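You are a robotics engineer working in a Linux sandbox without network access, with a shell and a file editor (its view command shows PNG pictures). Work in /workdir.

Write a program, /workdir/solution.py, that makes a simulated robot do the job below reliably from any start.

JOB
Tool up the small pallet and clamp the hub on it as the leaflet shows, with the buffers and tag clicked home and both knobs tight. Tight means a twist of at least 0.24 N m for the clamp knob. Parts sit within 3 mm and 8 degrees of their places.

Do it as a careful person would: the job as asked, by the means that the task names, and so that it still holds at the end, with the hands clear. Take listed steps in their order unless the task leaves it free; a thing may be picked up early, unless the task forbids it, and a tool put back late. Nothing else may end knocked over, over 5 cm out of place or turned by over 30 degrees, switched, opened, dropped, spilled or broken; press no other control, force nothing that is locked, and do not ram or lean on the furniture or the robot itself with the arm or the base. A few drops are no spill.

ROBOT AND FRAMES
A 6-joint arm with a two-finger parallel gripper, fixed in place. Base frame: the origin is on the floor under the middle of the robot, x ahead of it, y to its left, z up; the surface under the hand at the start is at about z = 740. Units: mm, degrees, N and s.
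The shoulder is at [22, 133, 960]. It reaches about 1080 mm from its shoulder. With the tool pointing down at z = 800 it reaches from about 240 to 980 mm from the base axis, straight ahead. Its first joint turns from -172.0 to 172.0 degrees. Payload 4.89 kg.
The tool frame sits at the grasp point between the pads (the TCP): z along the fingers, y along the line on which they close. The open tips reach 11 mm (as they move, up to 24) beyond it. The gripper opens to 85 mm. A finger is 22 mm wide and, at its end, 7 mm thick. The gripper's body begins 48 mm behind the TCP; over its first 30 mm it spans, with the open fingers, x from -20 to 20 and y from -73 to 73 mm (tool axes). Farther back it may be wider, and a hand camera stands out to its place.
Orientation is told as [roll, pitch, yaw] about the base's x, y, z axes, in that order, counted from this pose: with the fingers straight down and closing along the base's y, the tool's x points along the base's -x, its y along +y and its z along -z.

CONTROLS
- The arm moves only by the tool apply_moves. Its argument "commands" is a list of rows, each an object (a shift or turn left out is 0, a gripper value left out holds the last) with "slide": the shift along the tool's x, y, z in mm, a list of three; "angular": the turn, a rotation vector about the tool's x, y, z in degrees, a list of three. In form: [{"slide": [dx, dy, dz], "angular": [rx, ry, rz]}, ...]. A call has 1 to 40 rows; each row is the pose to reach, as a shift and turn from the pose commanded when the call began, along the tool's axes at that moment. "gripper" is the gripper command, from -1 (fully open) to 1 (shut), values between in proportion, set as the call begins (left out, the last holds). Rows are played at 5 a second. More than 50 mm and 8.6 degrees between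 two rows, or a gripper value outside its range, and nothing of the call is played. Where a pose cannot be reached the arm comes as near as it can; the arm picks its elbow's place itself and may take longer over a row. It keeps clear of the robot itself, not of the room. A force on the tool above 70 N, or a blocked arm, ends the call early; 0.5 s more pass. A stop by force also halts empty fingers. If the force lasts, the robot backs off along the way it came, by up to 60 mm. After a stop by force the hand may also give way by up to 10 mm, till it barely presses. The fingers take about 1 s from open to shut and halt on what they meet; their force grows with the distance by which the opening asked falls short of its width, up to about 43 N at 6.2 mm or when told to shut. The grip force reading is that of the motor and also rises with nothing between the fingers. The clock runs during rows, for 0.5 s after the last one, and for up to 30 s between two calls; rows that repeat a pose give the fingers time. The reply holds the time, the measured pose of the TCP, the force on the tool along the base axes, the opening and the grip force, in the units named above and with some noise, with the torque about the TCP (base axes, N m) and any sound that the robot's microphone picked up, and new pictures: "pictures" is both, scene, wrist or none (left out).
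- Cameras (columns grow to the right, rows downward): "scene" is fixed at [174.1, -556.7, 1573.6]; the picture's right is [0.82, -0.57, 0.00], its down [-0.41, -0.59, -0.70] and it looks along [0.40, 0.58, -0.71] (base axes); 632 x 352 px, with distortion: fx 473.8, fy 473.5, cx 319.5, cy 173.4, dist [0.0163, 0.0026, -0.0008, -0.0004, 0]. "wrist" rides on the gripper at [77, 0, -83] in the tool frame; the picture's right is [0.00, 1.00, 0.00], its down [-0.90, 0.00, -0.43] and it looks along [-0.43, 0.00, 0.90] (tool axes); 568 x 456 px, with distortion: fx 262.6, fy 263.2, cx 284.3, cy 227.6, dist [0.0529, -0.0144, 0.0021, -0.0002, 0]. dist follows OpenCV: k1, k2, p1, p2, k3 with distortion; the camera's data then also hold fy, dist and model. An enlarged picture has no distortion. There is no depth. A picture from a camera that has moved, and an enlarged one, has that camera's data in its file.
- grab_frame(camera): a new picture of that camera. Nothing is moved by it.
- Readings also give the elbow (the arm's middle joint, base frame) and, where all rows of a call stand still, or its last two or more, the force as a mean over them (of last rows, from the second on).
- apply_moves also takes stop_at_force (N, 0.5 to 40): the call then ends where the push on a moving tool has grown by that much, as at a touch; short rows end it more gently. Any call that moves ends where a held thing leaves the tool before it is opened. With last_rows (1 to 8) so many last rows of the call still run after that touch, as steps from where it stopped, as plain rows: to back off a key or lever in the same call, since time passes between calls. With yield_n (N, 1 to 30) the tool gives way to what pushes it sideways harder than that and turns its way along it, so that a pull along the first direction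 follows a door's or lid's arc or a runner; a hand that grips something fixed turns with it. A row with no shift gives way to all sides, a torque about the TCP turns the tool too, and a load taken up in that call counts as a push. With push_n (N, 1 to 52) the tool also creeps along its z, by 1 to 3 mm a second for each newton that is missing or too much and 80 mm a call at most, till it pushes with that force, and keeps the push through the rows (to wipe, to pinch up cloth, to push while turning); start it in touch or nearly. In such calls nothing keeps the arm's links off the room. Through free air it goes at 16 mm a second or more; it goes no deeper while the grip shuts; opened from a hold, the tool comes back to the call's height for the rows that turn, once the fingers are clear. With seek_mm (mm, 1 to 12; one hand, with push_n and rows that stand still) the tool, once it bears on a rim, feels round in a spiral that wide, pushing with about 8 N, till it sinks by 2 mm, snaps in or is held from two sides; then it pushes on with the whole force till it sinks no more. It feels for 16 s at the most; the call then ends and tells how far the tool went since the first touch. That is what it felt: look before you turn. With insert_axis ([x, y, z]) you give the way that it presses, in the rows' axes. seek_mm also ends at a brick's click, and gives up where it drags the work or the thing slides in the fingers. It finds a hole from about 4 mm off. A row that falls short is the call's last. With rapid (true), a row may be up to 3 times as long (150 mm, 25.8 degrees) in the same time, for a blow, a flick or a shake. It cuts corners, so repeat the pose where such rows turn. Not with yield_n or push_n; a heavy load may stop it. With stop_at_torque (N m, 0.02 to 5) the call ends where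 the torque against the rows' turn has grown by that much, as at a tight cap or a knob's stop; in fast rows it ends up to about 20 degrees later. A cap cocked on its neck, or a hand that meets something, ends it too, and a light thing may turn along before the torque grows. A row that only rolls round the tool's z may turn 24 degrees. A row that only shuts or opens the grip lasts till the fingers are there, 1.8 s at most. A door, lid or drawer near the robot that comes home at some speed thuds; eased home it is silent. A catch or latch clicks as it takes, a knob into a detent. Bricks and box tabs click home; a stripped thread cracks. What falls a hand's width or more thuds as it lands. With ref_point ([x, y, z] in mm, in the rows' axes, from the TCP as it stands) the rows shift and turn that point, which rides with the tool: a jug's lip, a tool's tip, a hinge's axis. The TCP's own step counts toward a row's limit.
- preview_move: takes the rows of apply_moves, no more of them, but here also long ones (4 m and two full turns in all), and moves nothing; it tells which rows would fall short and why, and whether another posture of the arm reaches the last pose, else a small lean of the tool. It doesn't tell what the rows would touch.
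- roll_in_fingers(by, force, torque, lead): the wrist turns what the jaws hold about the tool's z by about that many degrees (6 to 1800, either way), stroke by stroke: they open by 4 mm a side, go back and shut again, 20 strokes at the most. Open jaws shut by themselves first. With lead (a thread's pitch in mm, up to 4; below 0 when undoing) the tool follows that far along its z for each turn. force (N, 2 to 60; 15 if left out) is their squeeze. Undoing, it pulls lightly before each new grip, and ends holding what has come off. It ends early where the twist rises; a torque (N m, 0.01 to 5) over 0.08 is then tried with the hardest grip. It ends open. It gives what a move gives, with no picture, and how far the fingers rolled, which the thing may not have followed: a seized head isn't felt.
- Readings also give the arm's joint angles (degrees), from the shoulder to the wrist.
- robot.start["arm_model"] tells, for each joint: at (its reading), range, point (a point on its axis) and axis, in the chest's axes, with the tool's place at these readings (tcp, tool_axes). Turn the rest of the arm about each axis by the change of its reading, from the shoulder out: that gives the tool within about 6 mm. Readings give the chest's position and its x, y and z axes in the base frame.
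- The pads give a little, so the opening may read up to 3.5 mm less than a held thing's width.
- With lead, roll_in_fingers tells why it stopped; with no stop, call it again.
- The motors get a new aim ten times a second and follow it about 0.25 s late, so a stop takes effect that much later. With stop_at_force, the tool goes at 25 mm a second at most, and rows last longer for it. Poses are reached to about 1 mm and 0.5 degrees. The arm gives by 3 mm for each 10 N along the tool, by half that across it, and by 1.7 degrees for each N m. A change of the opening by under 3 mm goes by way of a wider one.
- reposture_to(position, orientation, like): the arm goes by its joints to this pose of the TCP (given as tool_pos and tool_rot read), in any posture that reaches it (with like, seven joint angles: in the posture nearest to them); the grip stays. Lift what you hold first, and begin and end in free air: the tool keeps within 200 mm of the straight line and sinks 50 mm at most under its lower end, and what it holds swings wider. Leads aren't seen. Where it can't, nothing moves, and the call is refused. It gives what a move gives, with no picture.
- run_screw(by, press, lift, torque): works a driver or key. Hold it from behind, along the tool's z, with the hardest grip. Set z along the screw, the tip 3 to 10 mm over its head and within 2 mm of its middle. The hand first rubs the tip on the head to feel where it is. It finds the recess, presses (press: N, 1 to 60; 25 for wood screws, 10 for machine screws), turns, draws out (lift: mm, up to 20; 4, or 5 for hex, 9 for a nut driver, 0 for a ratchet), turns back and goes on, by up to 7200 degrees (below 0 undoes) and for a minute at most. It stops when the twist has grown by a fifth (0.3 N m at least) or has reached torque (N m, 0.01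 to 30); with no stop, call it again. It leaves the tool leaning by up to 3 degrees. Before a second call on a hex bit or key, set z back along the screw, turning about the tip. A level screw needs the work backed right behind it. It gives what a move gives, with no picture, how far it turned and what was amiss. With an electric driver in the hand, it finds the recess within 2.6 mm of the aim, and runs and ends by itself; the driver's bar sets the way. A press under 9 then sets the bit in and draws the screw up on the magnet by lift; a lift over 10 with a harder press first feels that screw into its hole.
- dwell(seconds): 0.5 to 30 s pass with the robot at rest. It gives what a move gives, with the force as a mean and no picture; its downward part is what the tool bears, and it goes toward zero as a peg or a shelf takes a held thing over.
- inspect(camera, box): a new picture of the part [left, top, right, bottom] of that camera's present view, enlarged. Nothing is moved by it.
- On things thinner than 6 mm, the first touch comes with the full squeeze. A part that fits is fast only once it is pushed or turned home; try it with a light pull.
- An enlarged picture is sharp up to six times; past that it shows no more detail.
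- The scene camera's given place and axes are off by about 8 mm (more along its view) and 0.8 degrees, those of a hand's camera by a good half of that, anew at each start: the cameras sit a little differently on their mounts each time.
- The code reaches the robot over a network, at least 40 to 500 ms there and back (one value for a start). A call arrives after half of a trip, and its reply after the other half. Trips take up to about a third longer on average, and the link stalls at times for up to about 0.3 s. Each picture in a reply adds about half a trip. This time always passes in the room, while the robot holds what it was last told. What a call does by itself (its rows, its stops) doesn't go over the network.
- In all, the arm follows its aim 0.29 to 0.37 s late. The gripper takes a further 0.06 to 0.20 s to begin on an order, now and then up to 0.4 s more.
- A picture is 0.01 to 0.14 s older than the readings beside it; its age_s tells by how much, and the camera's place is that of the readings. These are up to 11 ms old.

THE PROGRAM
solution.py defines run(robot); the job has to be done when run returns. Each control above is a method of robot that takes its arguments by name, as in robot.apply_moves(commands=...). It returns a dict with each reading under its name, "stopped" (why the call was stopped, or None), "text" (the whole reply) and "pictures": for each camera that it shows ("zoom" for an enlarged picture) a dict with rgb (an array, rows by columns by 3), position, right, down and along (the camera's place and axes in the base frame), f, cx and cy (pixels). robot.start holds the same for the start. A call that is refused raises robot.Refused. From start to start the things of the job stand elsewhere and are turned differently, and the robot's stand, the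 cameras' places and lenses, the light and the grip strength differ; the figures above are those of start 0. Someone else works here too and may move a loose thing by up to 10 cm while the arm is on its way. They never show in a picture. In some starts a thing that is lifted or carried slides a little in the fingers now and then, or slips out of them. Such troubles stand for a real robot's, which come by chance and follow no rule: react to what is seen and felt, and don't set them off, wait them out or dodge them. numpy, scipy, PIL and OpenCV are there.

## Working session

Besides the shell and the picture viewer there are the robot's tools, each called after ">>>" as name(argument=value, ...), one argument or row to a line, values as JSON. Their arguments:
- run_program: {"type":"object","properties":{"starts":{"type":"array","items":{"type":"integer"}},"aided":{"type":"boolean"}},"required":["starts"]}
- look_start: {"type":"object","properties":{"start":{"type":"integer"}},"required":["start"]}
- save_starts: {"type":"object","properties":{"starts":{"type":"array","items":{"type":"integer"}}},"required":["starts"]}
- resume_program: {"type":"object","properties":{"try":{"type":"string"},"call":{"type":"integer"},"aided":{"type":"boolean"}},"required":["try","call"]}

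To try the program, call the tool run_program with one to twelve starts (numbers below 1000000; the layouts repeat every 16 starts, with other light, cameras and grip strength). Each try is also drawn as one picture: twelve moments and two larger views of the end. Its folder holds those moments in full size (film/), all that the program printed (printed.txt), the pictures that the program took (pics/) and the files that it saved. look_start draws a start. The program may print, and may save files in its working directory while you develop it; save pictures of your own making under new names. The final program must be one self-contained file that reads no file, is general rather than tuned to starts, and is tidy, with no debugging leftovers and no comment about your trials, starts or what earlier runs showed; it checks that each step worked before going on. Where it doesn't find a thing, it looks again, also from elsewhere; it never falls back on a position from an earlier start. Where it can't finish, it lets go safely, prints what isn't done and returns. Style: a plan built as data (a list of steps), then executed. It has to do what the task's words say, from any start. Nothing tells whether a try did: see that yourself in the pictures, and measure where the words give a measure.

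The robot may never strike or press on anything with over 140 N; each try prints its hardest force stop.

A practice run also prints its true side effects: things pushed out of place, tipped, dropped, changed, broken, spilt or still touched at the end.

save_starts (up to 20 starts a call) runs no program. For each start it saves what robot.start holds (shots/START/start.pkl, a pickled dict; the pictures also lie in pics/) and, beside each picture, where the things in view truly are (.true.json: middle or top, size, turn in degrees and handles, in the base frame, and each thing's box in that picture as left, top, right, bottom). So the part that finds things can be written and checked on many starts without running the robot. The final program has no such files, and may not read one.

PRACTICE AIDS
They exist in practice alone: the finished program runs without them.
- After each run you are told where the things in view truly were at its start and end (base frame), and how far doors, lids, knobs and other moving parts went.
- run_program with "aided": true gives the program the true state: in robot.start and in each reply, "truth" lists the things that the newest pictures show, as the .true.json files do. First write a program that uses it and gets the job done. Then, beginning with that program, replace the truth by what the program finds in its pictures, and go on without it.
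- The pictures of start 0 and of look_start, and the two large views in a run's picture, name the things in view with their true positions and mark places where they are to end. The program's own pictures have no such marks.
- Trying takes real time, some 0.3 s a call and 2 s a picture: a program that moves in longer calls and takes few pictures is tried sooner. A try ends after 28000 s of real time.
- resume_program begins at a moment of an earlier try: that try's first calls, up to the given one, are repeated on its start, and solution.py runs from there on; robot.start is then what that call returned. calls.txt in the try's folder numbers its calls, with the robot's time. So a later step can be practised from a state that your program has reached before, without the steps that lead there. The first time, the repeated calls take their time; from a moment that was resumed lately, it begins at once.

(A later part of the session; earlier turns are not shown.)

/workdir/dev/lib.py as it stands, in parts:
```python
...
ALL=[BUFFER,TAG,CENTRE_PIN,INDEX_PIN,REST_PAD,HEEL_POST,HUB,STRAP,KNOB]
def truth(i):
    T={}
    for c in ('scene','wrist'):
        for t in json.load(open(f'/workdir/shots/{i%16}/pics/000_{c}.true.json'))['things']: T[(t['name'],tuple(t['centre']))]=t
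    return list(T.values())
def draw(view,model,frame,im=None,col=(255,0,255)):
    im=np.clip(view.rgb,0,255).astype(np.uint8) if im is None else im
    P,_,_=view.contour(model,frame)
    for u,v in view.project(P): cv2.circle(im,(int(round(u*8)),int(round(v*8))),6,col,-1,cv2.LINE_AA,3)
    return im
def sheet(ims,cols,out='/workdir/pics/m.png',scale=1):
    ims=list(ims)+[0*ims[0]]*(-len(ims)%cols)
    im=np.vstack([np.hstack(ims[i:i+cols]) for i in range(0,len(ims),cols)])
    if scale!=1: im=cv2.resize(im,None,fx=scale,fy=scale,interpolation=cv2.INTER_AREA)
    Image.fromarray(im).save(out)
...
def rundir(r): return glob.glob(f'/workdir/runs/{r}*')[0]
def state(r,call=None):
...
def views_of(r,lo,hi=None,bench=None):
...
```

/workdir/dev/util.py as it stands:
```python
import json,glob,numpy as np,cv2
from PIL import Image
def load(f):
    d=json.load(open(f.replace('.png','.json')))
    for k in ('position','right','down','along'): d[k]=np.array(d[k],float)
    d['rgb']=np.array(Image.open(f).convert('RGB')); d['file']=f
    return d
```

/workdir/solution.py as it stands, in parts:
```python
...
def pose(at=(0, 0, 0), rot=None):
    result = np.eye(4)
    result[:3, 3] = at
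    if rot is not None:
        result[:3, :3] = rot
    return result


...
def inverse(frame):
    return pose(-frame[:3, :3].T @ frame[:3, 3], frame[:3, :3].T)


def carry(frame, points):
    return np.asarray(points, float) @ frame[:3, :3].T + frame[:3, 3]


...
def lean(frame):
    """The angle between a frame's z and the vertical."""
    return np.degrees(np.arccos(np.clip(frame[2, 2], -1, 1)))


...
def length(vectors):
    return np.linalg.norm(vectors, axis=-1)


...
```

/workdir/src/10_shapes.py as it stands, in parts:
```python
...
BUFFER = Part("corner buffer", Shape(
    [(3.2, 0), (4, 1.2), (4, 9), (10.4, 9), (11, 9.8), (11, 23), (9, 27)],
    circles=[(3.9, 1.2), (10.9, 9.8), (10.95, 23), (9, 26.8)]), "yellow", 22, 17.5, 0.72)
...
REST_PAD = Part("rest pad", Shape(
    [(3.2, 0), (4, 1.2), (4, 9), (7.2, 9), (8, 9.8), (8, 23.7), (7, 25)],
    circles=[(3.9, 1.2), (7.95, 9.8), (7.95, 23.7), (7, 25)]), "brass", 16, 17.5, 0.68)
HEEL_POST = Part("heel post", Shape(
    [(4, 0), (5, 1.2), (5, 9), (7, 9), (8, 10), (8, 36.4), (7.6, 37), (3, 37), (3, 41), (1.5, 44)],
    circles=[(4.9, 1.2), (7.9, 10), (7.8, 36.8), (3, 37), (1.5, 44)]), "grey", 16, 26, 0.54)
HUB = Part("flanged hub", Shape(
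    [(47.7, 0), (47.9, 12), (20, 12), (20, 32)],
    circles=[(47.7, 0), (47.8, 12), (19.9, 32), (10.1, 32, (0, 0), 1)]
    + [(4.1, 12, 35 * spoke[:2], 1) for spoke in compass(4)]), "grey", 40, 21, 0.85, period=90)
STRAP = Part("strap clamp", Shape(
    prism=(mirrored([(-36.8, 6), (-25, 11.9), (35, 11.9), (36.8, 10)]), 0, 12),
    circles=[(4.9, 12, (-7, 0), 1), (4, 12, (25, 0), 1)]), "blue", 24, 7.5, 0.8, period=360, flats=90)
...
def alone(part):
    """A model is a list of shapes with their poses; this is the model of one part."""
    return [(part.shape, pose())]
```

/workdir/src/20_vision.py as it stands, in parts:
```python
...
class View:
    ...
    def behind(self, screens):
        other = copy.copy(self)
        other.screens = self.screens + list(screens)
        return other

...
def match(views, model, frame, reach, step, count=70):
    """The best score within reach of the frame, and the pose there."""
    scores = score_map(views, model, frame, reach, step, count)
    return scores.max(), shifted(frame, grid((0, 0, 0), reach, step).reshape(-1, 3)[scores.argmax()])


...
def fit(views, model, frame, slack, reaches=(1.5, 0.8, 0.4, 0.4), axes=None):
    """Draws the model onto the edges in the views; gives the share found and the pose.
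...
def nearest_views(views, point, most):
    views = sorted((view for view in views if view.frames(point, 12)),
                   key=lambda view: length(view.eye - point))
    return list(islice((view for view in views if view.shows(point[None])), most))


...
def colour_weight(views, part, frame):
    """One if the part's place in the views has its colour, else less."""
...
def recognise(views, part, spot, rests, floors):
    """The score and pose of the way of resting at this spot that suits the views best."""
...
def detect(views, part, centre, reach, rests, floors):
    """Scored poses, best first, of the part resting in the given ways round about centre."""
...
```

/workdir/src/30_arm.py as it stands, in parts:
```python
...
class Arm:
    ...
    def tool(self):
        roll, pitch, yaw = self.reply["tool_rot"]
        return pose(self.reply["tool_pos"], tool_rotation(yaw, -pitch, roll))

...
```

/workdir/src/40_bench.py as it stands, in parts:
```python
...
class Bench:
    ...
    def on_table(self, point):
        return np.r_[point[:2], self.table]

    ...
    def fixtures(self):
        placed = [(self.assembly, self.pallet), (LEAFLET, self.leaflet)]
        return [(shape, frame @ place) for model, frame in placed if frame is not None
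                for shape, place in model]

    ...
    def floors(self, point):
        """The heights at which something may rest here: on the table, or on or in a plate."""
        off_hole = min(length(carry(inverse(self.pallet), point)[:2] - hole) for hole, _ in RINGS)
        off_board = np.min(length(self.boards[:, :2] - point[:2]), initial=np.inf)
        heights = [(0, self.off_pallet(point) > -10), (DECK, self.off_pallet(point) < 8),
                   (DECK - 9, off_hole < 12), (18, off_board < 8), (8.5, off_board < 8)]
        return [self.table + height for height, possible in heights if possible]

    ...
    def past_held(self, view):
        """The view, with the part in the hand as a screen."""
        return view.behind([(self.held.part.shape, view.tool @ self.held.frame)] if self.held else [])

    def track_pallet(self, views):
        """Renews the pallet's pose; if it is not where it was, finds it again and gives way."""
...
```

```bash
cd /workdir && cat > /tmp/t.py <<'E'
import re,glob,numpy as np
np.set_printoptions(suppress=True,precision=2,linewidth=200)
for f in sorted(glob.glob('/workdir/runs/01[2-9]*/printed.txt')):
    cur=None; R=[]
    for l in open(f):
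        if l.startswith('=='): cur=l; k=0; ih=None
        if not cur: continue
        m=re.search(r'\] \[([-\d.]+), ([-\d.]+), ([-\d.]+)\] F \[(.*?)\]',l)
        if m: yaw=float(m[3]); F=m[4]
        m=re.search(r'inhand \S+ \[(.*?)\] ax.*? yaw(\S+) exp \[(.*?)\]',l)
        if m and ih is None: ih=np.array(m[1].split(),float)-np.array(m[3].split(),float)
        m=re.search(r'lower left (\S+) xy \[(.*?)\]',l)
        if m and ih is not None and 'strap' not in cur:
            xy=np.array(m[2].split(),float); a=np.radians(yaw+180); X=np.array([np.cos(a),np.sin(a)]); Y=np.array([np.sin(a),-np.cos(a)])
            if k: b=a+np.pi/2*(k-1); xy=xy+1.2*np.array([np.cos(b),np.sin(b)])
            if k==0: R.append((cur.split()[2][:3],float(m[1]),xy@X,xy@Y,ih[0],ih[1]))
            k+=1
    if len(R)>5:
        A=np.array([r[1:] for r in R]); print(f.split('/')[-2],'median',np.median(A,0)[1:]); print('    ',' '.join(f"{r[0]}{'!' if r[1]>(8 if r[0]=='kno' else 2.5) else ''}({r[2]:.1f},{r[3]:.1f})" for r in R))
E
python3 /tmp/t.py; cat > /tmp/t2.py <<'E'
exec(open('/workdir/dev/lib.py').read())
ims=[]
for r,c0,lo,hi in (('016_start3',607,607,613),('016_start12',405,405,412)):
    f=state(r,c0+1); b=f.bench; V=views_of(r,lo,hi,b); print(len(V))
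    b.track_pallet(V[:2])
    for v in V[1:3]:
        im=draw(b.past_held(v),b.assembly,b.pallet); im=draw(v,alone(STRAP),v.tool@b.held.frame,im,(0,255,0)); ims.append(im)
sheet(ims,2,scale=1.5)
E
python3 /tmp/t2.py
```

```text
014_start1 median [-0.09  0.12 -0.04  0.28]
     buf(-0.5,0.1) buf!(-0.1,-0.3) buf!(-0.1,0.0) buf!(-0.3,0.0) buf!(-0.1,0.2) buf!(0.0,0.2) buf!(0.3,0.3)
014_start2 median [-0.25  0.14  0.06  0.01]
     buf(-0.2,-0.0) buf!(-0.3,0.4) buf!(-0.1,0.4) buf!(0.2,0.0) buf!(-0.6,-0.5) buf!(-0.5,1.1) buf!(-0.2,0.1)
014_start4 median [-0.33 -0.12 -0.1  -0.02]
     buf(0.2,-0.3) buf!(0.0,0.2) buf!(-0.4,-0.5) buf!(-0.5,-0.1) buf!(-1.0,0.3) buf!(0.1,-0.2) buf!(-0.3,0.7)
014_start6 median [-0.17 -0.11 -0.47  0.  ]
     buf(-0.6,-1.3) buf!(-0.3,0.2) buf!(-0.2,-0.4) buf!(0.2,0.1) buf!(0.2,-0.1) buf!(0.1,0.3) buf!(-0.8,-0.2)
015_start1 median [-0.11  0.06 -0.34  0.5 ]
     buf(-0.2,0.1) buf(-0.3,-0.5) buf(-0.2,-0.3) buf(0.0,0.4) tag(0.1,-0.0) pin(0.1,0.3) pin(0.0,0.2) pad(-0.4,0.1) pad(-0.3,-0.0) pad(-0.3,0.1) pos(0.1,0.2) pos(0.5,-0.5) hub(-0.1,-0.0) kno(0.1,0.5) kno(-0.5,-0.2)
015_start2 median [ 0.03 -0.05 -0.35 -0.02]
     buf(-0.1,-0.0) buf(-0.3,-0.0) buf(0.2,-0.3) buf(0.4,-0.2) tag(0.5,-0.1) pin(-0.2,-0.2) pin(-0.2,-0.2) pad(-0.3,0.2) pad(-0.6,0.1) pad(0.1,-0.0) pos(0.4,0.2) pos(0.5,-0.4) hub(-0.7,0.7) kno(0.0,0.4) kno(0.2,-0.3)
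015_start4 median [-0.01  0.17  0.   -0.01]
     buf(0.4,-0.4) buf(0.5,0.5) buf(0.1,0.4) buf!(-0.2,0.5) buf!(-0.1,0.1) buf!(0.1,-0.4) buf!(-0.5,0.3) buf!(0.1,0.3) buf!(-0.6,-0.5) buf!(-0.1,-0.1)
015_start6 median [-0.13 -0.12  0.16 -0.58]
     buf(-0.8,-1.1) buf(0.2,0.2) buf(0.2,0.5) buf!(-0.9,0.6) tag(-0.9,-0.9) pin(0.0,-0.0) pin(-0.0,0.5) pin!(-0.3,-0.2) pin!(0.5,-0.2) pin!(-0.5,-0.4) pin!(-0.2,-0.4) pin(0.4,1.1)
016_start10 median [-0.16  0.16 -0.22 -0.73]
     buf(-0.4,0.2) buf(0.8,-0.5) buf(0.1,0.6) buf(-0.9,0.3) tag(-0.5,0.4) pin(0.4,0.2) pin(0.2,0.2) pad(-0.2,0.2) pad(-1.0,0.1) pad(0.7,0.6) pos(-0.3,0.1) pos(0.2,-0.3) hub(-0.2,-0.1) kno(-0.7,0.4) kno(0.7,-0.4)
016_start12 median [-0.06 -0.03 -0.02 -0.55]
     buf(-0.2,-0.3) buf(0.4,-0.3) buf(-0.0,0.4) buf(-0.1,0.6) tag(-0.0,0.3) pin(-0.2,0.4) pin(-0.1,-0.1) pad(-0.1,-0.1) pad(-0.8,-0.1) pad(-0.1,0.4) pos(0.1,-0.2) pos(0.5,0.1) hub(-0.0,0.1) kno(-1.0,-0.0) kno(0.6,-0.4)
016_start3 median [-0.06  0.16 -0.45 -0.41]
     buf(-1.3,-0.3) buf(0.5,-0.3) buf(0.6,0.6) buf!(-0.6,-0.3) buf!(-0.1,0.1) buf!(-0.7,0.3) buf!(-0.1,0.2) buf!(-0.0,-0.6) buf(-0.2,1.1) tag(-0.2,1.2) pin(0.1,0.7) pin(0.1,0.2) pad(-0.1,0.6) pad!(0.5,0.4) pad(0.4,-0.3) pos(-0.9,-0.2) pos(-0.1,0.2) hub(-0.0,0.0) kno!(0.7,-0.6) kno(0.3,-0.2)
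016_start5 median [-0.07  0.38 -0.3  -0.17]
     buf(-0.9,-0.2) buf(0.1,-0.5) buf(-0.1,0.1) buf!(-0.5,0.4) buf!(1.4,0.4) buf(0.4,0.6) tag(-0.1,0.6) pin(0.3,0.2) pin(0.2,0.7) pad(0.2,0.4) pad(-0.7,0.6) pad(-0.3,-0.6) pos(-0.3,0.6)
016_start7 median [-0.1  -0.06 -0.17 -0.37]
     buf(-0.3,-0.5) buf(0.1,0.3) buf(-0.1,0.2) buf(-1.0,0.2) tag(-0.3,-0.5) pin(0.3,0.1) pin(0.4,-0.1) pad(-0.1,0.3) pad(0.1,0.1) pad!(0.5,-0.6) pos(-0.4,-0.1) pos(-0.6,-0.3) hub(-0.7,-0.1) kno(-0.6,-0.3) kno(0.1,0.2)
3
4Traceback (most recent call last):
  File "/workdir/src/30_arm.py", line 145, in call
    self.reply = getattr(self.robot, control)(**arguments)
                 ~~~~~~~^^^^^^^^^^^^^^^^^^^^^
AttributeError: 'NoneType' object has no attribute 'apply_moves'

During handling of the above exception, another exception occurred:

Traceback (most recent call last):
  File "/tmp/t2.py", line 5, in <module>
    b.track_pallet(V[:2])
    ~~~~~~~~~~~~~~^^^^^^^
  File "/workdir/src/40_bench.py", line 301, in track_pallet
    views = [self.past_held(view) for view in self.scan_near(centre)]
                                              ~~~~~~~~~~~~~~^^^^^^^^
  File "/workdir/src/40_bench.py", line 179, in scan_near
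    if self.visit(self.viewpoints(point, [(ahead, aside, 290), (ahead, aside, 230)])):
       ~~~~~~~~~~^^^^^^^^^^^^^^^^^^^^^^^^^^^^^^^^^^^^^^^^^^^^^^^^^^^^^^^^^^^^^^^^^^^^
  File "/workdir/src/40_bench.py", line 147, in visit
    self.travel(goal)
    ~~~~~~~~~~~^^^^^^
  File "/workdir/src/40_bench.py", line 139, in travel
    return arm.go(path)
           ~~~~~~^^^^^^
  File "/workdir/src/30_arm.py", line 135, in go
    stopped = self.follow(path, pace, **options)
  File "/workdir/src/30_arm.py", line 108, in follow
    self.call("apply_moves", commands=commands, **options)
    ~~~~~~~~~^^^^^^^^^^^^^^^^^^^^^^^^^^^^^^^^^^^^^^^^^^^^^
  File "/workdir/src/30_arm.py", line 146, in call
    except self.robot.Refused as refusal:
           ^^^^^^^^^^^^^^^^^^
AttributeError: 'NoneType' object has no attribute 'Refused'
```

View /workdir/pics/m.png

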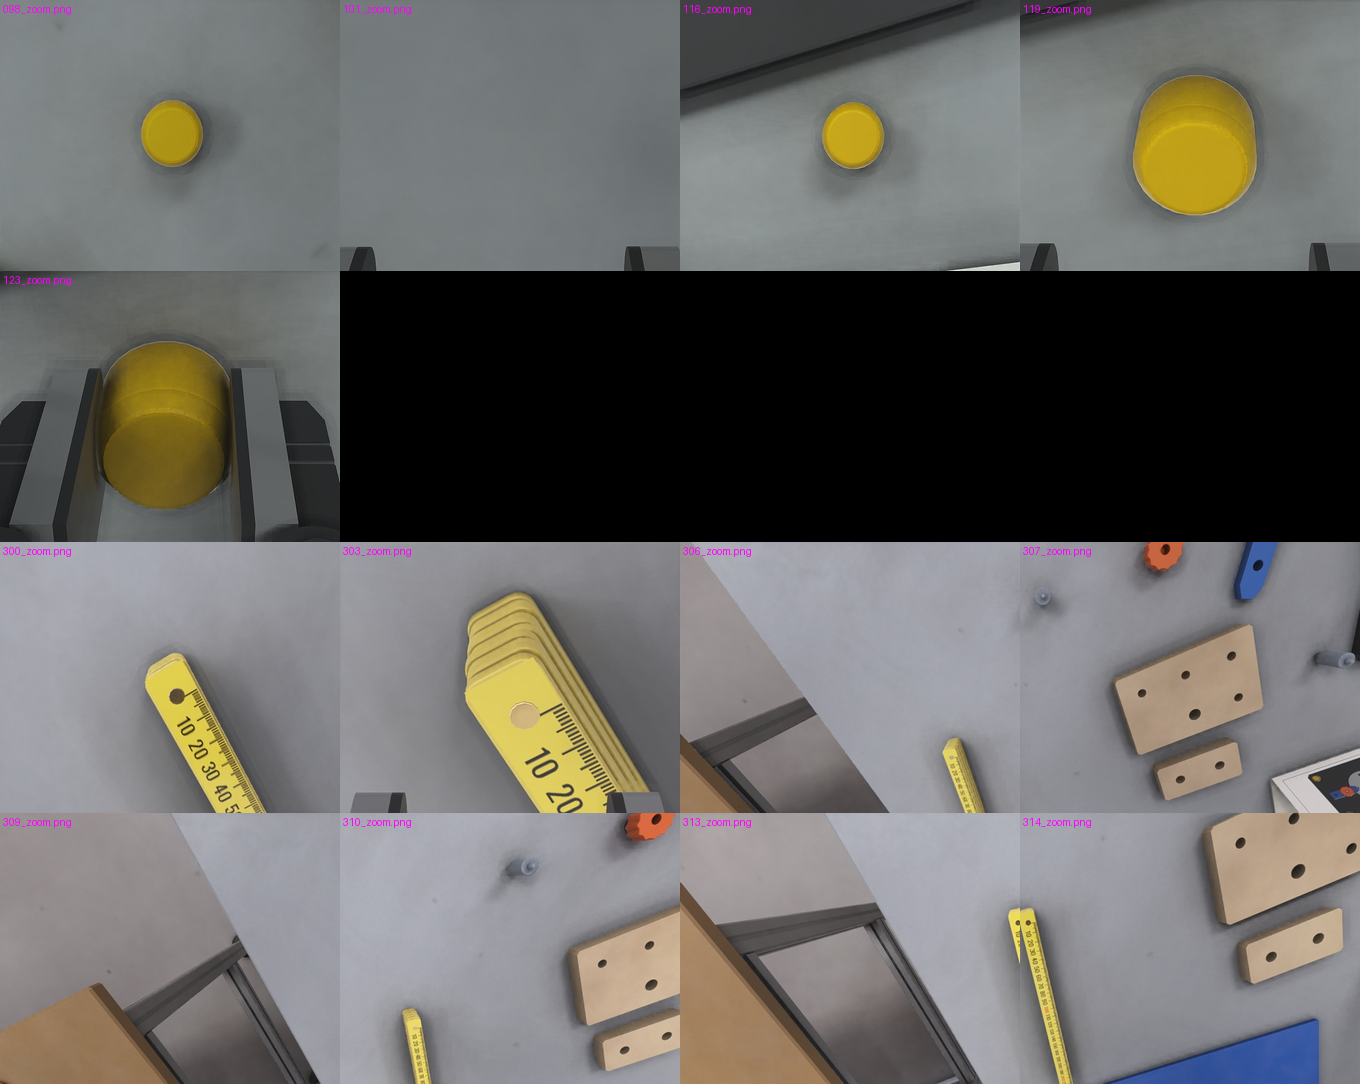

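```bash
cd /workdir && cat > /tmp/t2.py <<'E'
exec(open('/workdir/dev/lib.py').read())
ims=[]
for r in ('015_start1','015_start2','016_start3','016_start7','016_start10','016_start12'):
    L=open(rundir(r)+'/printed.txt').read().split('\n'); cur=None; pics=[]; out=[]
    for l in L:
        if l.startswith('=='): cur=l; pics=[]; done=False
        m=re.search(r'#(\d+) pic',l)
        if m: pics.append(int(m[1]))
        if 'lower left' in l and not done and ('strap' in cur or 'knob' in cur): out.append((cur.split()[1:4],pics[-3:])); done=True
    for name,(a,c,h) in out:
        b=state(r,a).bench; V=views_of(r,a,h,b)
        W=[b.past_held(v) for v in V[:2]]
        fr=match(W[-1:], b.assembly, b.pallet, 8, 1.0, 900)[1]
        full=fit(W,b.assembly,fr,(3,3,.7,0,0,2),(3,1.5,.8,.4,.4))[1]
        side=1 if '(-' not in name[2] else 0
        res=[]
        for idx in ([0],[1+side],[i for i,(s,p) in enumerate(b.assembly) if s is HUB.shape]):
            others=[(s,full@p) for i,(s,p) in enumerate(b.assembly) if i not in idx]
            sh,f2=fit([w.behind(others) for w in W],[b.assembly[i] for i in idx],full,(3,3,.01,0,0,.01),(1.5,.8,.4,.4))
            res.append(f'{sh:.2f} {(inverse(full)@f2)[:2,3]}')
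        print(r[-7:],name[0],name[2],full[:3,3],'plate',res[0],'stud',res[1],'hub',res[2])
        if name[0]=='strap' and side and r in('016_start3','016_start12') and len(ims)<(2 if r=='016_start3' else 4):
            for v in V[1:3]:
                im=draw(b.past_held(v),b.assembly,full); im=draw(v,alone(STRAP),v.tool@b.held.frame,im,(0,255,0)); ims.append(im)
sheet(ims,2,scale=1.5)
E
python3 /tmp/t2.py
```

```text
_start1 strap (-71, [665.03 149.34 740.08] plate 0.83 [ 0.09 -0.03] stud 0.33 [-0.74 -0.25] hub 0.84 [-0.09  0.15]
_start1 strap (71, [664.87 149.34 740.17] plate 0.80 [-0.07 -0.01] stud 0.57 [-0.52  0.15] hub 0.80 [0.26 0.18]
_start1 clamp (-64, [665.14 149.39 740.23] plate 0.81 [-0.03 -0.09] stud 0.65 [-0.18  0.04] hub 0.78 [0.02 0.09]
_start1 clamp (64, [664.86 149.97 740.6 ] plate 0.77 [ 0.16 -0.09] stud 0.64 [0.08 0.06] hub 0.61 [-0.78  0.52]
_start2 strap (-71, [477.17 185.13 740.49] plate 0.78 [-0.17  0.08] stud 0.39 [-0.26  0.47] hub 0.70 [-0.5 -1. ]
_start2 strap (71, [477.49 185.15 740.48] plate 0.83 [0.14 0.12] stud 0.53 [-0.02  0.05] hub 0.61 [-0.51 -0.22]
_start2 clamp (-64, [477.25 185.18 740.8 ] plate 0.81 [-0.11  0.09] stud 0.66 [-0.3  -0.02] hub 0.73 [-0.42 -0.94]
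_start2 clamp (64, [477.01 184.78 740.47] plate 0.94 [-0.04 -0.12] stud 0.76 [0.1  0.15] hub 0.46 [-0.37 -0.68]
_start3 strap (-71, [578.54 497.   740.65] plate 0.77 [-0.    0.05] stud 0.54 [ 0.3  -0.11] hub 0.78 [0.42 0.42]
_start3 strap (71, [578.56 496.89 740.39] plate 0.79 [-0.    0.06] stud 0.54 [-0.68  0.  ] hub 0.80 [1.14 0.22]
_start3 strap (71, [578.48 496.92 740.39] plate 0.82 [-0.05  0.06] stud 0.64 [-0.48  0.2 ] hub 0.80 [1.26 0.34]
_start3 clamp (-64, [578.32 496.66 740.64] plate 0.78 [0.02 0.07] stud 0.69 [-0.31  0.06] hub 0.85 [0.69 0.4 ]
_start3 clamp (64, [579.05 497.11 740.32] plate 0.61 [-0.41 -0.13] stud 0.66 [-0.17 -0.2 ] hub 0.72 [0.21 0.17]
_start7 strap (-71, [640.91 302.23 740.79] plate 0.90 [-0.1   0.23] stud 0.51 [-0.37  0.12] hub 0.84 [ 0.23 -0.14]
_start7 strap (71, [640.61 302.49 740.83] plate 0.68 [-0.06  0.08] stud 0.56 [-0.66  0.11] hub 0.75 [ 1.07 -0.37]
_start7 clamp (-64, [640.76 302.28 740.86] plate 0.92 [-0.09  0.21] stud 0.80 [-0.3  0.1] hub 0.75 [ 0.42 -0.2 ]
_start7 clamp (64, [640.45 302.2  740.65] plate 0.90 [-0.27  0.02] stud 0.64 [ 0.32 -0.02] hub 0.67 [ 0.42 -0.23]
start10 strap (-71, [659.18 198.56 740.36] plate 0.70 [-0.   0.1] stud 0.47 [ 0.43 -0.26] hub 0.70 [0.12 0.57]
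start10 strap (71, [659.74 198.16 740.3 ] plate 0.65 [-0.46 -0.25] stud 0.31 [0.44 0.21] hub 0.77 [0.29 0.15]
start10 strap (71, [659.83 198.18 740.18] plate 0.61 [-0.32 -0.33] stud 0.29 [ 0.49 -0.11] hub 0.74 [0.25 0.11]
start10 clamp (-64, [659.28 198.28 740.4 ] plate 0.66 [0.02 0.07] stud 0.65 [-0.21  0.  ] hub 0.72 [0.3  0.58]
start10 clamp (64, [659.79 198.23 741.08] plate 0.63 [-0.22 -0.25] stud 0.57 [-0.05 -0.53] hub 0.54 [-0.04  0.14]
start12 strap (-71, [709.19 199.16 739.55] plate 0.80 [0.01 0.1 ] stud 0.60 [0.33 0.11] hub 0.81 [-0.07  0.  ]
start12 strap (71, [708.94 198.95 738.95] plate 0.76 [-0.29 -0.05] stud 0.53 [-0.33  0.19] hub 0.89 [0.15 0.04]
start12 clamp (-64, [709.04 199.13 739.38] plate 0.68 [0.17 0.08] stud 0.71 [-0.32  0.  ] hub 0.88 [0.13 0.16]
start12 clamp (64, [709.22 198.98 739.44] plate 0.72 [ 0.01 -0.1 ] stud 0.72 [ 0.16 -0.04] hub 0.60 [-0.3   0.27]
```

View /workdir/pics/m.png

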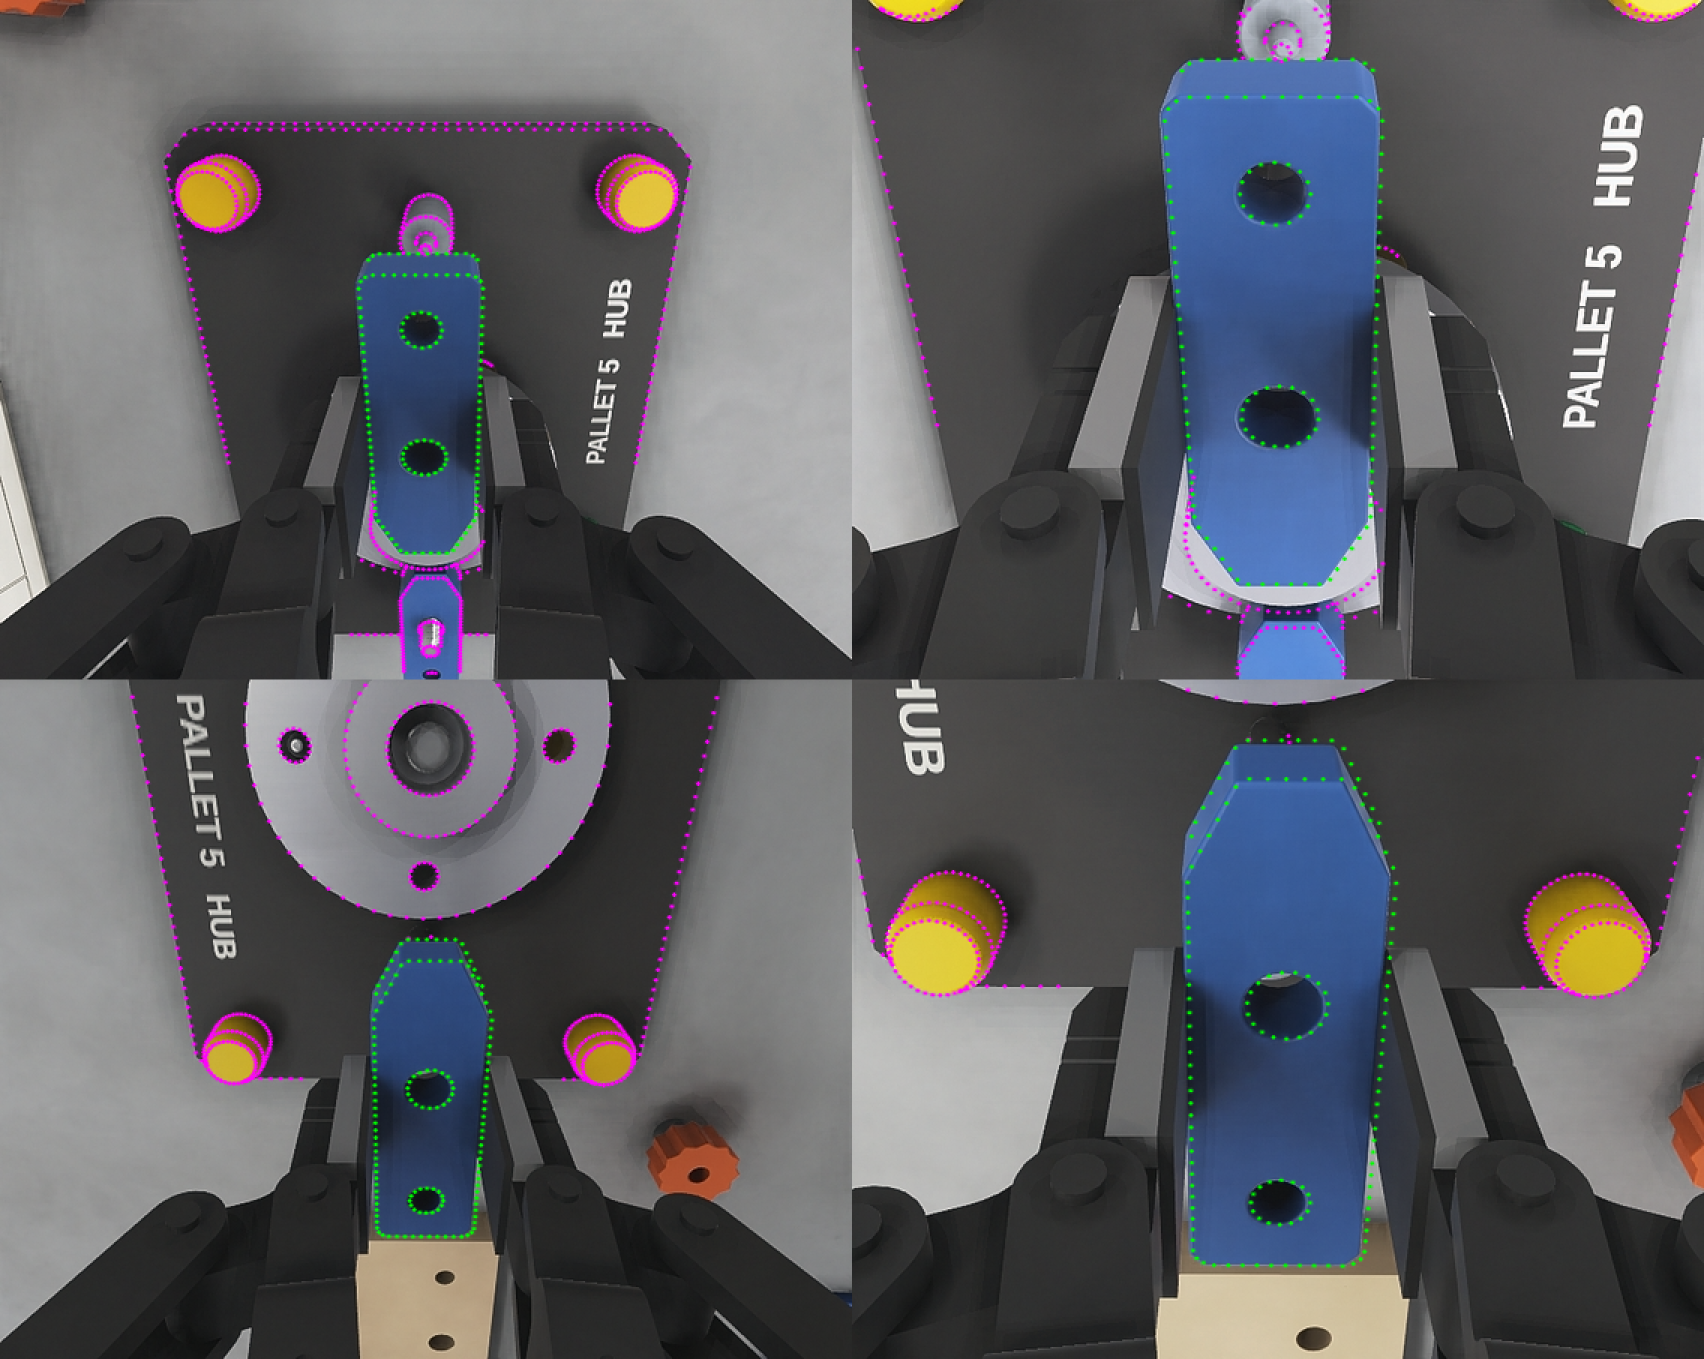

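```bash
cd /workdir && cat > /tmp/t.py <<'E'
import re,glob,numpy as np,collections
np.set_printoptions(suppress=True,precision=2,linewidth=200)
D=collections.defaultdict(list); D2=collections.defaultdict(list)
for f in sorted(glob.glob('/workdir/runs/01[2356]*/printed.txt')):
    cur=None; R=[]
    for l in open(f):
        if l.startswith('=='): cur=l; k=0; picked=False
        if 'match pick' in l: picked=True
        m=re.search(r'inhand (\S+) \[(.*?)\] ax\[(.*?)\] yaw(\S+) exp \[(.*?)\] ax\[(.*?)\]',l)
        if m and cur and picked and k<2:
            a=lambda s:np.array(s.split(),float)
            R.append((k,' '.join(cur.split()[1:3]),np.r_[float(m[1]),a(m[2])-a(m[5]),(a(m[3])-a(m[6]))[0]])); k+=1
    if len(R)<10: continue
    y=np.median([r[2][2] for r in R if r[0]==0])
    for k,n,v in R:
        if k==0: v[2]-=y; D[n].append(v)
        else: D2[n].append(v)
for n in D:
    for DD in (D,D2):
        A=np.array(DD[n]); md=np.median(A,0); print(f'{n:14}',len(A),'med',md,'sd',1.48*np.median(abs(A-md),0),'minscore',np.sort(A[:,0])[:3])
E
python3 /tmp/t.py
```

```text
flanged hub    8 med [ 0.76 -0.21 -0.03  0.16  0.  ] sd [0.01 0.33 0.01 0.2  0.  ] minscore [0.73 0.75 0.75]
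flanged hub    8 med [ 0.81  0.03 -0.01 -0.02 -0.05] sd [0.02 0.04 0.01 0.05 0.07] minscore [0.72 0.79 0.79]
strap clamp    15 med [ 0.75 -0.18 -0.01  0.04 -0.1 ] sd [0.01 0.27 0.02 0.13 0.15] minscore [0.73 0.74 0.74]
strap clamp    15 med [ 0.76  0.08  0.   -0.08  0.  ] sd [0.01 0.13 0.03 0.27 0.3 ] minscore [0.73 0.74 0.74]
clamp knob     14 med [ 0.65 -0.41  0.01  0.17  0.15] sd [0.03 0.31 0.02 0.13 0.07] minscore [0.6  0.61 0.62]
clamp knob     14 med [ 0.68 -0.16  0.    0.3  -0.4 ] sd [0.01 0.19 0.03 0.47 0.15] minscore [0.65 0.66 0.66]
corner buffer  34 med [ 0.54  0.14  0.02  0.11 -0.2 ] sd [0.01 0.36 0.05 0.04 0.15] minscore [0.25 0.36 0.5 ]
corner buffer  34 med [ 0.57 -0.15  0.    0.32 -0.2 ] sd [0.03 0.13 0.04 0.17 0.15] minscore [0.2  0.32 0.54]
data tag       8 med [ 0.75 -0.19  0.06 -0.05 -0.1 ] sd [0.01 0.3  0.04 0.06 0.  ] minscore [0.74 0.74 0.74]
data tag       8 med [ 0.75  0.76  0.   -0.66 -0.6 ] sd [0.01 0.13 0.04 0.01 0.15] minscore [0.74 0.74 0.75]
index pin      8 med [ 0.42 -0.52 -0.02  0.03  0.2 ] sd [0.02 0.32 0.07 0.02 0.15] minscore [0.38 0.4  0.42]
index pin      8 med [ 0.42 -0.2   0.03  0.18  0.4 ] sd [0.02 0.2  0.02 0.24 0.3 ] minscore [0.33 0.38 0.41]
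centre pin     11 med [ 0.52 -0.29 -0.03 -0.01  0.  ] sd [0.03 0.25 0.07 0.06 0.15] minscore [0.29 0.46 0.47]
centre pin     11 med [ 0.54 -0.43  0.01  0.25  0.4 ] sd [0.06 0.3  0.06 0.37 0.44] minscore [0.3  0.45 0.49]
rest pad       25 med [ 0.53 -0.53 -0.03 -0.04  0.1 ] sd [0.01 0.24 0.14 0.04 0.15] minscore [0.48 0.5  0.51]
rest pad       24 med [ 0.61 -0.48  0.02  0.16  0.65] sd [0.02 0.15 0.07 0.47 0.44] minscore [0.53 0.54 0.55]
heel post      14 med [ 0.46 -0.08 -0.05 -0.09 -0.1 ] sd [0.03 0.33 0.17 0.04 0.15] minscore [0.37 0.38 0.42]
heel post      13 med [ 0.5   0.06  0.05 -0.59  0.6 ] sd [0.04 0.3  0.21 0.47 0.3 ] minscore [0.42 0.46 0.46]
```

```bash
cd /workdir && cat > /tmp/t.py <<'E'
import re,glob,numpy as np,collections
np.set_printoptions(suppress=True,precision=2,linewidth=200)
for f in sorted(glob.glob('/workdir/runs/01[2356]*/printed.txt')):
    cur=None; R=[]
    for l in open(f):
        if l.startswith('=='): cur=l; k=0; picked=False
        if 'match pick' in l: picked=True
        m=re.search(r'#(\d+) ',l)
        if m: c=m[1]
        m=re.search(r'inhand (\S+) \[(.*?)\] ax\[(.*?)\] yaw(\S+) exp \[(.*?)\] ax\[(.*?)\]',l)
        if m and cur and picked:
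            a=lambda s:np.array(s.split(),float)
            v=np.r_[float(m[1]),a(m[2])-a(m[5]),(a(m[3])-a(m[6]))[0]]
            if abs(v[1:]).max()>1.3: print(f.split('/')[-2],c,k,cur.split()[1:3],v)
            k+=1
        if 'left the tool' in l: print(f.split('/')[-2],c,'SLIP',cur.split()[1:3])
E
python3 /tmp/t.py
```

```text
015_start1 406 1 ['strap', 'clamp'] [0.74 0.15 0.03 3.47 1.  ]
015_start2 225 SLIP ['rest', 'pad']
015_start2 225 SLIP ['rest', 'pad']
015_start6 265 1 ['centre', 'pin'] [ 0.3   3.16 -0.52  0.25 -1.  ]
016_start12 137 1 ['corner', 'buffer'] [ 0.54 -0.7   0.06  1.32 -0.4 ]
016_start12 464 1 ['clamp', 'knob'] [ 0.66 -0.17  0.02  2.12 -0.3 ]
016_start3 282 0 ['corner', 'buffer'] [ 0.6  -1.48 -0.41  0.34  0.2 ]
016_start3 568 0 ['strap', 'clamp'] [ 0.73 -1.53 -0.46 -0.58 -0.2 ]
016_start3 638 0 ['clamp', 'knob'] [ 0.66 -1.57 -0.45  0.02  0.4 ]
016_start5 170 0 ['corner', 'buffer'] [ 0.36  2.05 -0.12  0.02  0.5 ]
016_start5 212 SLIP ['corner', 'buffer']
016_start5 264 0 ['index', 'pin'] [ 0.42 -1.35 -0.17  0.04  0.2 ]
016_start7 330 1 ['rest', 'pad'] [ 0.55 -1.02 -0.01 -0.19  2.  ]
```

```bash
cd /workdir && grep -n 'stock' runs/015_start{2,4,6}/printed.txt | cut -c1-20 >/dev/null; for r in 015_start2 015_start4 015_start6 016_start3 016_start5; do awk -v r=$r '/^      #/{n=substr($1,2)+0} /^==/{h=$2" "$3} /stock/{if(h!="")print r,n,h,substr($0,1,0) substr($0,length($0)-100)}' runs/$r/printed.txt; done
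cat > /tmp/t.py <<'E'
exec(open('/workdir/dev/lib.py').read())
def rec(r,lo,hi,part,spot):
    b=state(r,lo).bench; V=[v.behind(b.fixtures()[1:]) for v in views_of(r,lo,hi,b)]; spot=np.array([*spot,752.])
    near=nearest_views(V,spot,4); res=[]
    for rest in part.rests:
        s,fr=recognise(near,part,spot,[rest],b.floors(spot))
        sh,fr=fit(near,alone(part),fr,(3,3,.8,0,0,3),axes=pose(carry(fr,part.shape.middle)))
        res.append(f'{lean(rest):.0f}:{s*100:.0f}/{sh*100:.0f}')
    print(r,hi,part.name,spot[:2],len(near),' '.join(res))
rec('016_start5',114,122,BUFFER,(477,36)); rec('016_start5',153,161,BUFFER,(477,36)); rec('016_start3',85,93,BUFFER,(943,153)); rec('016_start3',264,273,BUFFER,(567,570))
rec('016_start5',114,122,HEEL_POST,(506,80)); rec('016_start5',114,122,STRAP,(500,166)); rec('016_start3',264,273,REST_PAD,(544,715)); rec('016_start3',264,273,REST_PAD,(370,571)); rec('016_start5',153,161,BUFFER,(635,189))
E
python3 /tmp/t.py
```

```text
015_start2 235 rest pad el post 0.56 [481.  16. 763.]; rest pad 0.52 [542. 361. 749.] LEAN90; heel post 0.40 [766. 205. 763.]
015_start4 122 corner buffer .]; index pin 0.58 [707. 279. 759.]; heel post 0.53 [707. 224. 763.]; heel post 0.50 [810. -78. 763.]
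015_start6 250 centre pin 3.]; rest pad 0.65 [833. 309. 753.]; rest pad 0.64 [747. 383. 753.]; centre pin 0.39 [654. 209. 779.]
016_start3 93 corner buffer   stock heel post 1.01 [730. 173. 763.]; corner buffer 0.85 [943. 153. 754.]
016_start3 273 corner buffer  1.10 [370. 571. 753.]; flanged hub 1.01 [406. 850. 757.]; corner buffer 0.69 [567. 570. 768.] LEAN90
016_start5 122 corner buffer rap clamp 1.13 [500. 166. 746.]; heel post 0.97 [506.  80. 762.]; corner buffer 0.78 [477.  31. 754.]
016_start5 161 corner buffer rap clamp 1.13 [500. 166. 746.]; heel post 0.96 [505.  79. 762.]; corner buffer 0.96 [635. 189. 770.]
016_start5 122 corner buffer [477.  36.] 3 0:56/31 180:45/27 90:43/67 51:48/34
016_start5 161 corner buffer [477.  36.] 3 0:52/31 180:42/28 90:44/66 51:45/33
016_start3 93 corner buffer [943. 153.] 3 0:61/43 180:52/48 90:51/78 51:50/44
016_start3 273 corner buffer [567. 570.] 3 0:44/36 180:34/41 90:49/76 51:41/34
016_start5 122 heel post [506.  80.] 3 0:52/70 90:18/31
016_start5 122 strap clamp [500. 166.] 3 0:90/85 90:41/32
016_start3 273 rest pad [544. 715.] 3 0:77/81 180:47/42 90:28/42 65:36/51
016_start3 273 rest pad [370. 571.] 2 0:75/77 180:43/52 90:27/46 65:28/44
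016_start5 161 corner buffer [635. 189.] 1 0:68/63 180:57/61 90:38/58 51:56/33
```

```bash
cd /workdir && cat dev/t_rank.py; for r in $(ls runs); do n=$(ls runs/$r/state_* 2>/dev/null | wc -l); echo -n "$r:$n "; done
```

```text
exec(open('/workdir/dev/lib.py').read())
def dense(views,part,centre,reach,step,count):
    n=int(30/step); T=(2*n+1)*step
    sc=np.block([[score_map(nearest_views(views,t+part.shape.middle,3),alone(part),pose(t),n*step,step,count) for t in row] for row in grid(centre,reach,T)])
    P=grid(centre,(len(sc)-1)*step/2,step); return [(sc[i],P[i]) for i in peaks(sc,int(22/step)|1,0.1,150)]
for r in sys.argv[1:]:
    b=state(r).bench; V=[v.behind(b.fixtures()[1:]) for v in views_of(r,1,41)]; T=truth(int(rundir(r).split('start')[1])); out=r
    for step,count in ((2.5,50),(1.6,50)):
        t0=time.time(); out+=' |'
        for part in (CENTRE_PIN,HEEL_POST):
            D=dense(V,part,b.on_table(b.centre),700,step,count)
            for t in T:
                if t['name']==part.name: out+=' '+next((f'{i}:{s:.2f}' for i,(s,p) in enumerate(D) if length(p[:2]-t['centre'][:2])<8),'miss')
        out+=f' {time.time()-t0:.0f}s'
    print(out)
002_start1:0 003_start0:0 004_start0:0 005_start0:0 006_start0:0 007_start0:0 008_start3:0 008_start5:0 008_start6:0 009_start0:0 010_start0:0 011_start0:38 012_start0:10 013_start0:0 014_start1:9 014_start2:9 014_start4:9 014_start6:9 015_start1:37 015_start2:39 015_start4:16 015_start6:21 016_start10:39 016_start11:0 016_start12:39 016_start13:0 016_start14:0 016_start15:0 016_start3:50 016_start4:0 016_start5:31 016_start7:43 016_start8:0 016_start9:0 
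```

```bash
cd /workdir && cat > dev/t_share.py <<'E'
exec(open('/workdir/dev/lib.py').read())
for r in sys.argv[1:]:
    b=state(r).bench; V=[v.behind(b.fixtures()[1:]) for v in views_of(r,1,41)]; T=truth(int(rundir(r).split('start')[1])); out=[]
    for part in ALL:
        R=[]
        for s,fr in detect(V,part,b.on_table(b.centre),750,[pose()],b.floors)[:9]:
            mid=carry(fr,part.shape.middle); near=nearest_views(V,mid,4)
            sh,fr=fit(near,alone(part),fr,(3,3,.8,0,0,3),axes=pose(mid)); sh*=colour_weight(near,part,fr)
            kind=next((t['name'] for t in T if length(mid[:2]-t['centre'][:2])<12 and t['name'] in [p.name for p in ALL]),None)
            if kind and kind!=part.name: kind='other'
            R.append((part.name,kind,s/part.clarity,sh,len(near),mid))
        out+=R
    pickle.dump(out,open(f'/tmp/sh_{r}.pk','wb'))
E
(python3 dev/t_share.py 015_start1 015_start2 015_start4 015_start6 011_start0 & python3 dev/t_share.py 016_start3 016_start5 016_start7 016_start10 016_start12; wait)
cat > /tmp/t.py <<'E'
import pickle,glob,numpy as np
A=[(f[-6:-3],*x) for f in glob.glob('/tmp/sh_*.pk') for x in pickle.load(open(f,'rb'))]
for n in dict.fromkeys(a[1] for a in A):
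    fm=lambda L:' '.join(f'{a[3]:.2f}/{a[4]:.2f}({a[5]})' for a in L)
    print(n); print('  true ',fm(sorted([a for a in A if a[1]==n and a[2]==n],key=lambda a:a[4])[:5]),'median',np.median([a[4] for a in A if a[1]==n and a[2]==n]).round(2))
    print('  other',fm(sorted([a for a in A if a[1]==n and a[2]=='other'],key=lambda a:-a[4])[:4]))
    print('  none ',fm(sorted([a for a in A if a[1]==n and a[2]==None],key=lambda a:-a[4])[:11]))
E
python3 /tmp/t.py
```

```text
Traceback (most recent call last):
  File "/workdir/dev/t_share.py", line 8, in <module>
    sh,fr=fit(near,alone(part),fr,(3,3,.8,0,0,3),axes=pose(mid)); sh*=colour_weight(near,part,fr)
                                                                      ~~~~~~~~~~~~~^^^^^^^^^^^^^^
  File "/workdir/src/20_vision.py", line 269, in colour_weight
    shown = np.concatenate([sample(view.colour(part.colour), view.project(points))[view.shows(points)]
ValueError: need at least one array to concatenate
Traceback (most recent call last):
  File "/workdir/dev/t_share.py", line 8, in <module>
    sh,fr=fit(near,alone(part),fr,(3,3,.8,0,0,3),axes=pose(mid)); sh*=colour_weight(near,part,fr)
                                                                      ~~~~~~~~~~~~~^^^^^^^^^^^^^^
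  File "/workdir/src/20_vision.py", line 269, in colour_weight
    shown = np.concatenate([sample(view.colour(part.colour), view.project(points))[view.shows(points)]
ValueError: need at least one array to concatenate
```

```bash
cd /workdir && sed -i 's/near=nearest_views(V,mid,4)$/near=nearest_views(V,mid,4)\n            if not near: continue/' dev/t_share.py && (python3 dev/t_share.py 015_start1 015_start2 015_start4 015_start6 011_start0 & python3 dev/t_share.py 016_start3 016_start5 016_start7 016_start10 016_start12; wait); python3 /tmp/t.py
```

```text
corner buffer
  true  1.11/0.58(4) 1.10/0.59(2) 1.13/0.59(4) 1.14/0.60(4) 1.12/0.61(4) median 0.67
  other 0.59/0.40(4) 0.61/0.38(3) 0.66/0.38(4) 0.60/0.38(4)
  none  1.15/0.65(4) 0.31/0.57(1) 0.53/0.55(2) 0.39/0.52(3) 0.33/0.52(2) 0.54/0.51(3) 0.53/0.51(1) 0.45/0.51(2) 0.54/0.48(2) 0.43/0.48(3) 0.41/0.48(3)
data tag
  true  1.03/0.72(4) 1.02/0.76(3) 1.06/0.77(2) 1.05/0.79(3) 1.06/0.80(3) median 0.81
  other 
  none  
centre pin
  true  1.05/0.63(4) 1.17/0.65(4) 0.90/0.65(2) 0.90/0.65(2) 1.11/0.66(4) median 0.66
  other 0.61/0.47(2) 0.70/0.46(3) 0.62/0.44(3) 0.74/0.43(2)
  none  0.67/0.54(1) 0.53/0.50(1) 0.44/0.48(2) 0.60/0.46(1) 0.59/0.46(1) 0.61/0.46(1) 0.50/0.44(1) 0.45/0.44(2) 0.52/0.43(1) 0.46/0.43(3) 0.47/0.42(1)
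index pin
  true  0.83/0.67(3) 1.09/0.70(3) 1.13/0.76(4) 1.02/0.77(4) 0.96/0.78(4) median 0.78
  other 0.18/0.10(2) 0.11/0.10(4) 0.17/0.09(4)
  none  1.08/0.79(4) 1.04/0.79(3) 0.22/0.16(4) 0.22/0.15(4) 0.24/0.14(4) 0.21/0.13(4) 0.20/0.13(4) 0.23/0.12(2) 0.14/0.12(4) 0.22/0.12(4) 0.18/0.11(3)
rest pad
  true  1.14/0.67(4) 1.12/0.68(3) 1.17/0.68(4) 1.15/0.68(4) 1.04/0.69(4) median 0.77
  other 0.64/0.36(3) 0.73/0.36(4) 0.67/0.35(2) 0.69/0.35(2)
  none  0.35/0.57(2) 0.48/0.56(2) 0.35/0.55(4) 0.65/0.52(2) 0.62/0.52(3) 0.48/0.51(2) 0.68/0.49(1) 0.49/0.49(2) 0.66/0.48(3) 0.60/0.47(2) 0.49/0.47(3)
heel post
  true  0.78/0.55(4) 0.76/0.57(3) 0.77/0.57(2) 0.83/0.59(2) 0.92/0.65(3) median 0.7
  other 0.54/0.46(3) 0.53/0.38(4) 0.46/0.37(2) 0.50/0.36(3)
  none  0.48/0.48(1) 0.60/0.48(3) 0.57/0.47(1) 0.56/0.45(1) 0.43/0.43(1) 0.47/0.43(1) 0.55/0.42(1) 0.51/0.42(1) 0.54/0.42(1) 0.51/0.41(1) 0.55/0.41(1)
flanged hub
  true  1.02/0.78(3) 1.03/0.85(3) 0.98/0.85(2) 1.04/0.86(3) 1.01/0.87(2) median 0.87
  other 
  none  0.22/0.34(1) 0.31/0.32(1) 0.13/0.30(3) 0.16/0.30(2) 0.14/0.30(2) 0.15/0.29(2) 0.20/0.29(3) 0.17/0.29(2) 0.20/0.29(1) 0.16/0.28(3) 0.17/0.28(2)
strap clamp
  true  1.08/0.79(3) 1.09/0.79(2) 1.09/0.83(3) 1.12/0.86(3) 1.12/0.86(3) median 0.89
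  other 
  none  0.62/0.46(1) 0.49/0.40(2) 0.48/0.37(2) 0.47/0.36(3) 0.45/0.36(4) 0.47/0.35(4) 0.45/0.35(2) 0.29/0.34(2) 0.47/0.33(3) 0.50/0.33(3) 0.47/0.32(4)
clamp knob
  true  1.07/0.85(4) 1.12/0.89(4) 1.04/0.89(2) median 0.89
  other 
  none  1.13/0.90(4) 1.09/0.90(3) 1.04/0.89(2) 1.05/0.89(2) 1.05/0.88(2) 1.12/0.87(4) 1.12/0.85(4) 1.08/0.84(4) 1.06/0.83(3) 1.04/0.83(3) 1.10/0.82(4)
```

```bash
cd /workdir && grep -l seek runs/*/solution.py; grep -h -i "seek\|first touch" runs/*/printed.txt | cut -c1-330 | head -12; cat dev/x_back.py | head -30
```

```text
runs/007_start0/solution.py
still {'push_n': 25, 'seek_mm': 4} 63.5 [588.8, -57.0, 785.2] [-0.1, -0.3, -0.1] [0.3, 0.6, 1.2] [0.06, -0.03, 0.0] 21.7 43.6 stopped in row 3: it sank and bears again, or is held from two sides; the commanded pose is now the measured one {'mean force': [0.51, 0.5, 8.19], 'the tool went since the first touch': [-2.8, -1.1, -0.1]
still {'push_n': 25, 'seek_mm': 4} 99.9 [723.7, -58.0, 783.0] [-0.7, -0.3, -0.2] [0.8, -0.2, 1.0] [-0.01, 0.0, -0.02] 22.0 42.9 stopped in row 3: it sank and bears again, or is held from two sides; the commanded pose is now the measured one {'mean force': [-0.35, -0.07, 8.11], 'the tool went since the first touch': [-5.5, -1.3, 
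still {'push_n': 25, 'seek_mm': 4} 144.0 [589.7, 110.4, 780.0] [0.2, 0.9, -0.4] [-6.5, -0.4, 9.6] [-0.08, 0.08, -0.02] 25.6 42.3 None {'mean force': [-0.5, 0.19, 8.46], 'the tool went since the first touch': [-2.8, 5.4, -3.1]}
still {'push_n': 25, 'seek_mm': 4} 185.3 [697.1, 48.5, 789.3] [0.5, 0.7, -0.4] [-0.3, 2.2, 7.2] [0.03, -0.01, 0.0] 16.1 43.4 None {'mean force': [-0.27, -0.09, 7.66], 'the tool went since the first touch': [0.3, 0.6, -0.1]}
still {'push_n': 8, 'seek_mm': 3} 217.1 [661.3, 109.0, 822.4] [0.1, 0.1, -0.5] [0.7, 0.0, 0.7] [-0.02, -0.01, -0.02] 33.7 43.1 stopped in row 3: it sank and bears again, or is held from two sides; the commanded pose is now the measured one {'mean force': [-0.46, -0.43, 6.43], 'the tool went since the first touch': [2.2, -3.4, -1
def run(robot):
    arm=Arm(robot)
    arm.go(arm.sweep(arm.aim,pose((560,-100,900),tool_rotation(-20))))
    T0=arm.tool.copy()
    def mv(pts,tag,**k):
        R=T0[:3,:3]
        r=robot.apply_moves(commands=[{'slide':(R.T@np.array(p,float)).tolist()} for p in pts],**k)
        print(tag,(np.array(r['tool_pos'])-T0[:3,3]).round(1),r['tool_rot'],r['joint angles'])
    for n,d in (('up',(0,0,1)),('+x',(1,0,0)),('-x',(-1,0,0)),('+y',(0,1,0)),('-y',(0,-1,0)),('diag',(1,1,1))):
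        d=np.array(d)
        for i in range(4): mv([d*s for s in (3,6,6,4,2,1,0.4,0)],n)
    for i in range(6): mv([(0,0,0)]*3,'still')
    for i in range(6): mv([(0.2,0,0)]*2,'x+0.2')
    for i in range(6): mv([(-0.2,0,0)]*2,'x-0.2')
    for i in range(6): mv([(0,0.2,0)]*2,'y+0.2')
    for i in range(6): mv([(0,-0.2,0)]*2,'y-0.2')
    for i in range(6): mv([(0,0,-k) for k in (1,2,3)],'down3',stop_at_force=6)
    print(' '*2600)
```

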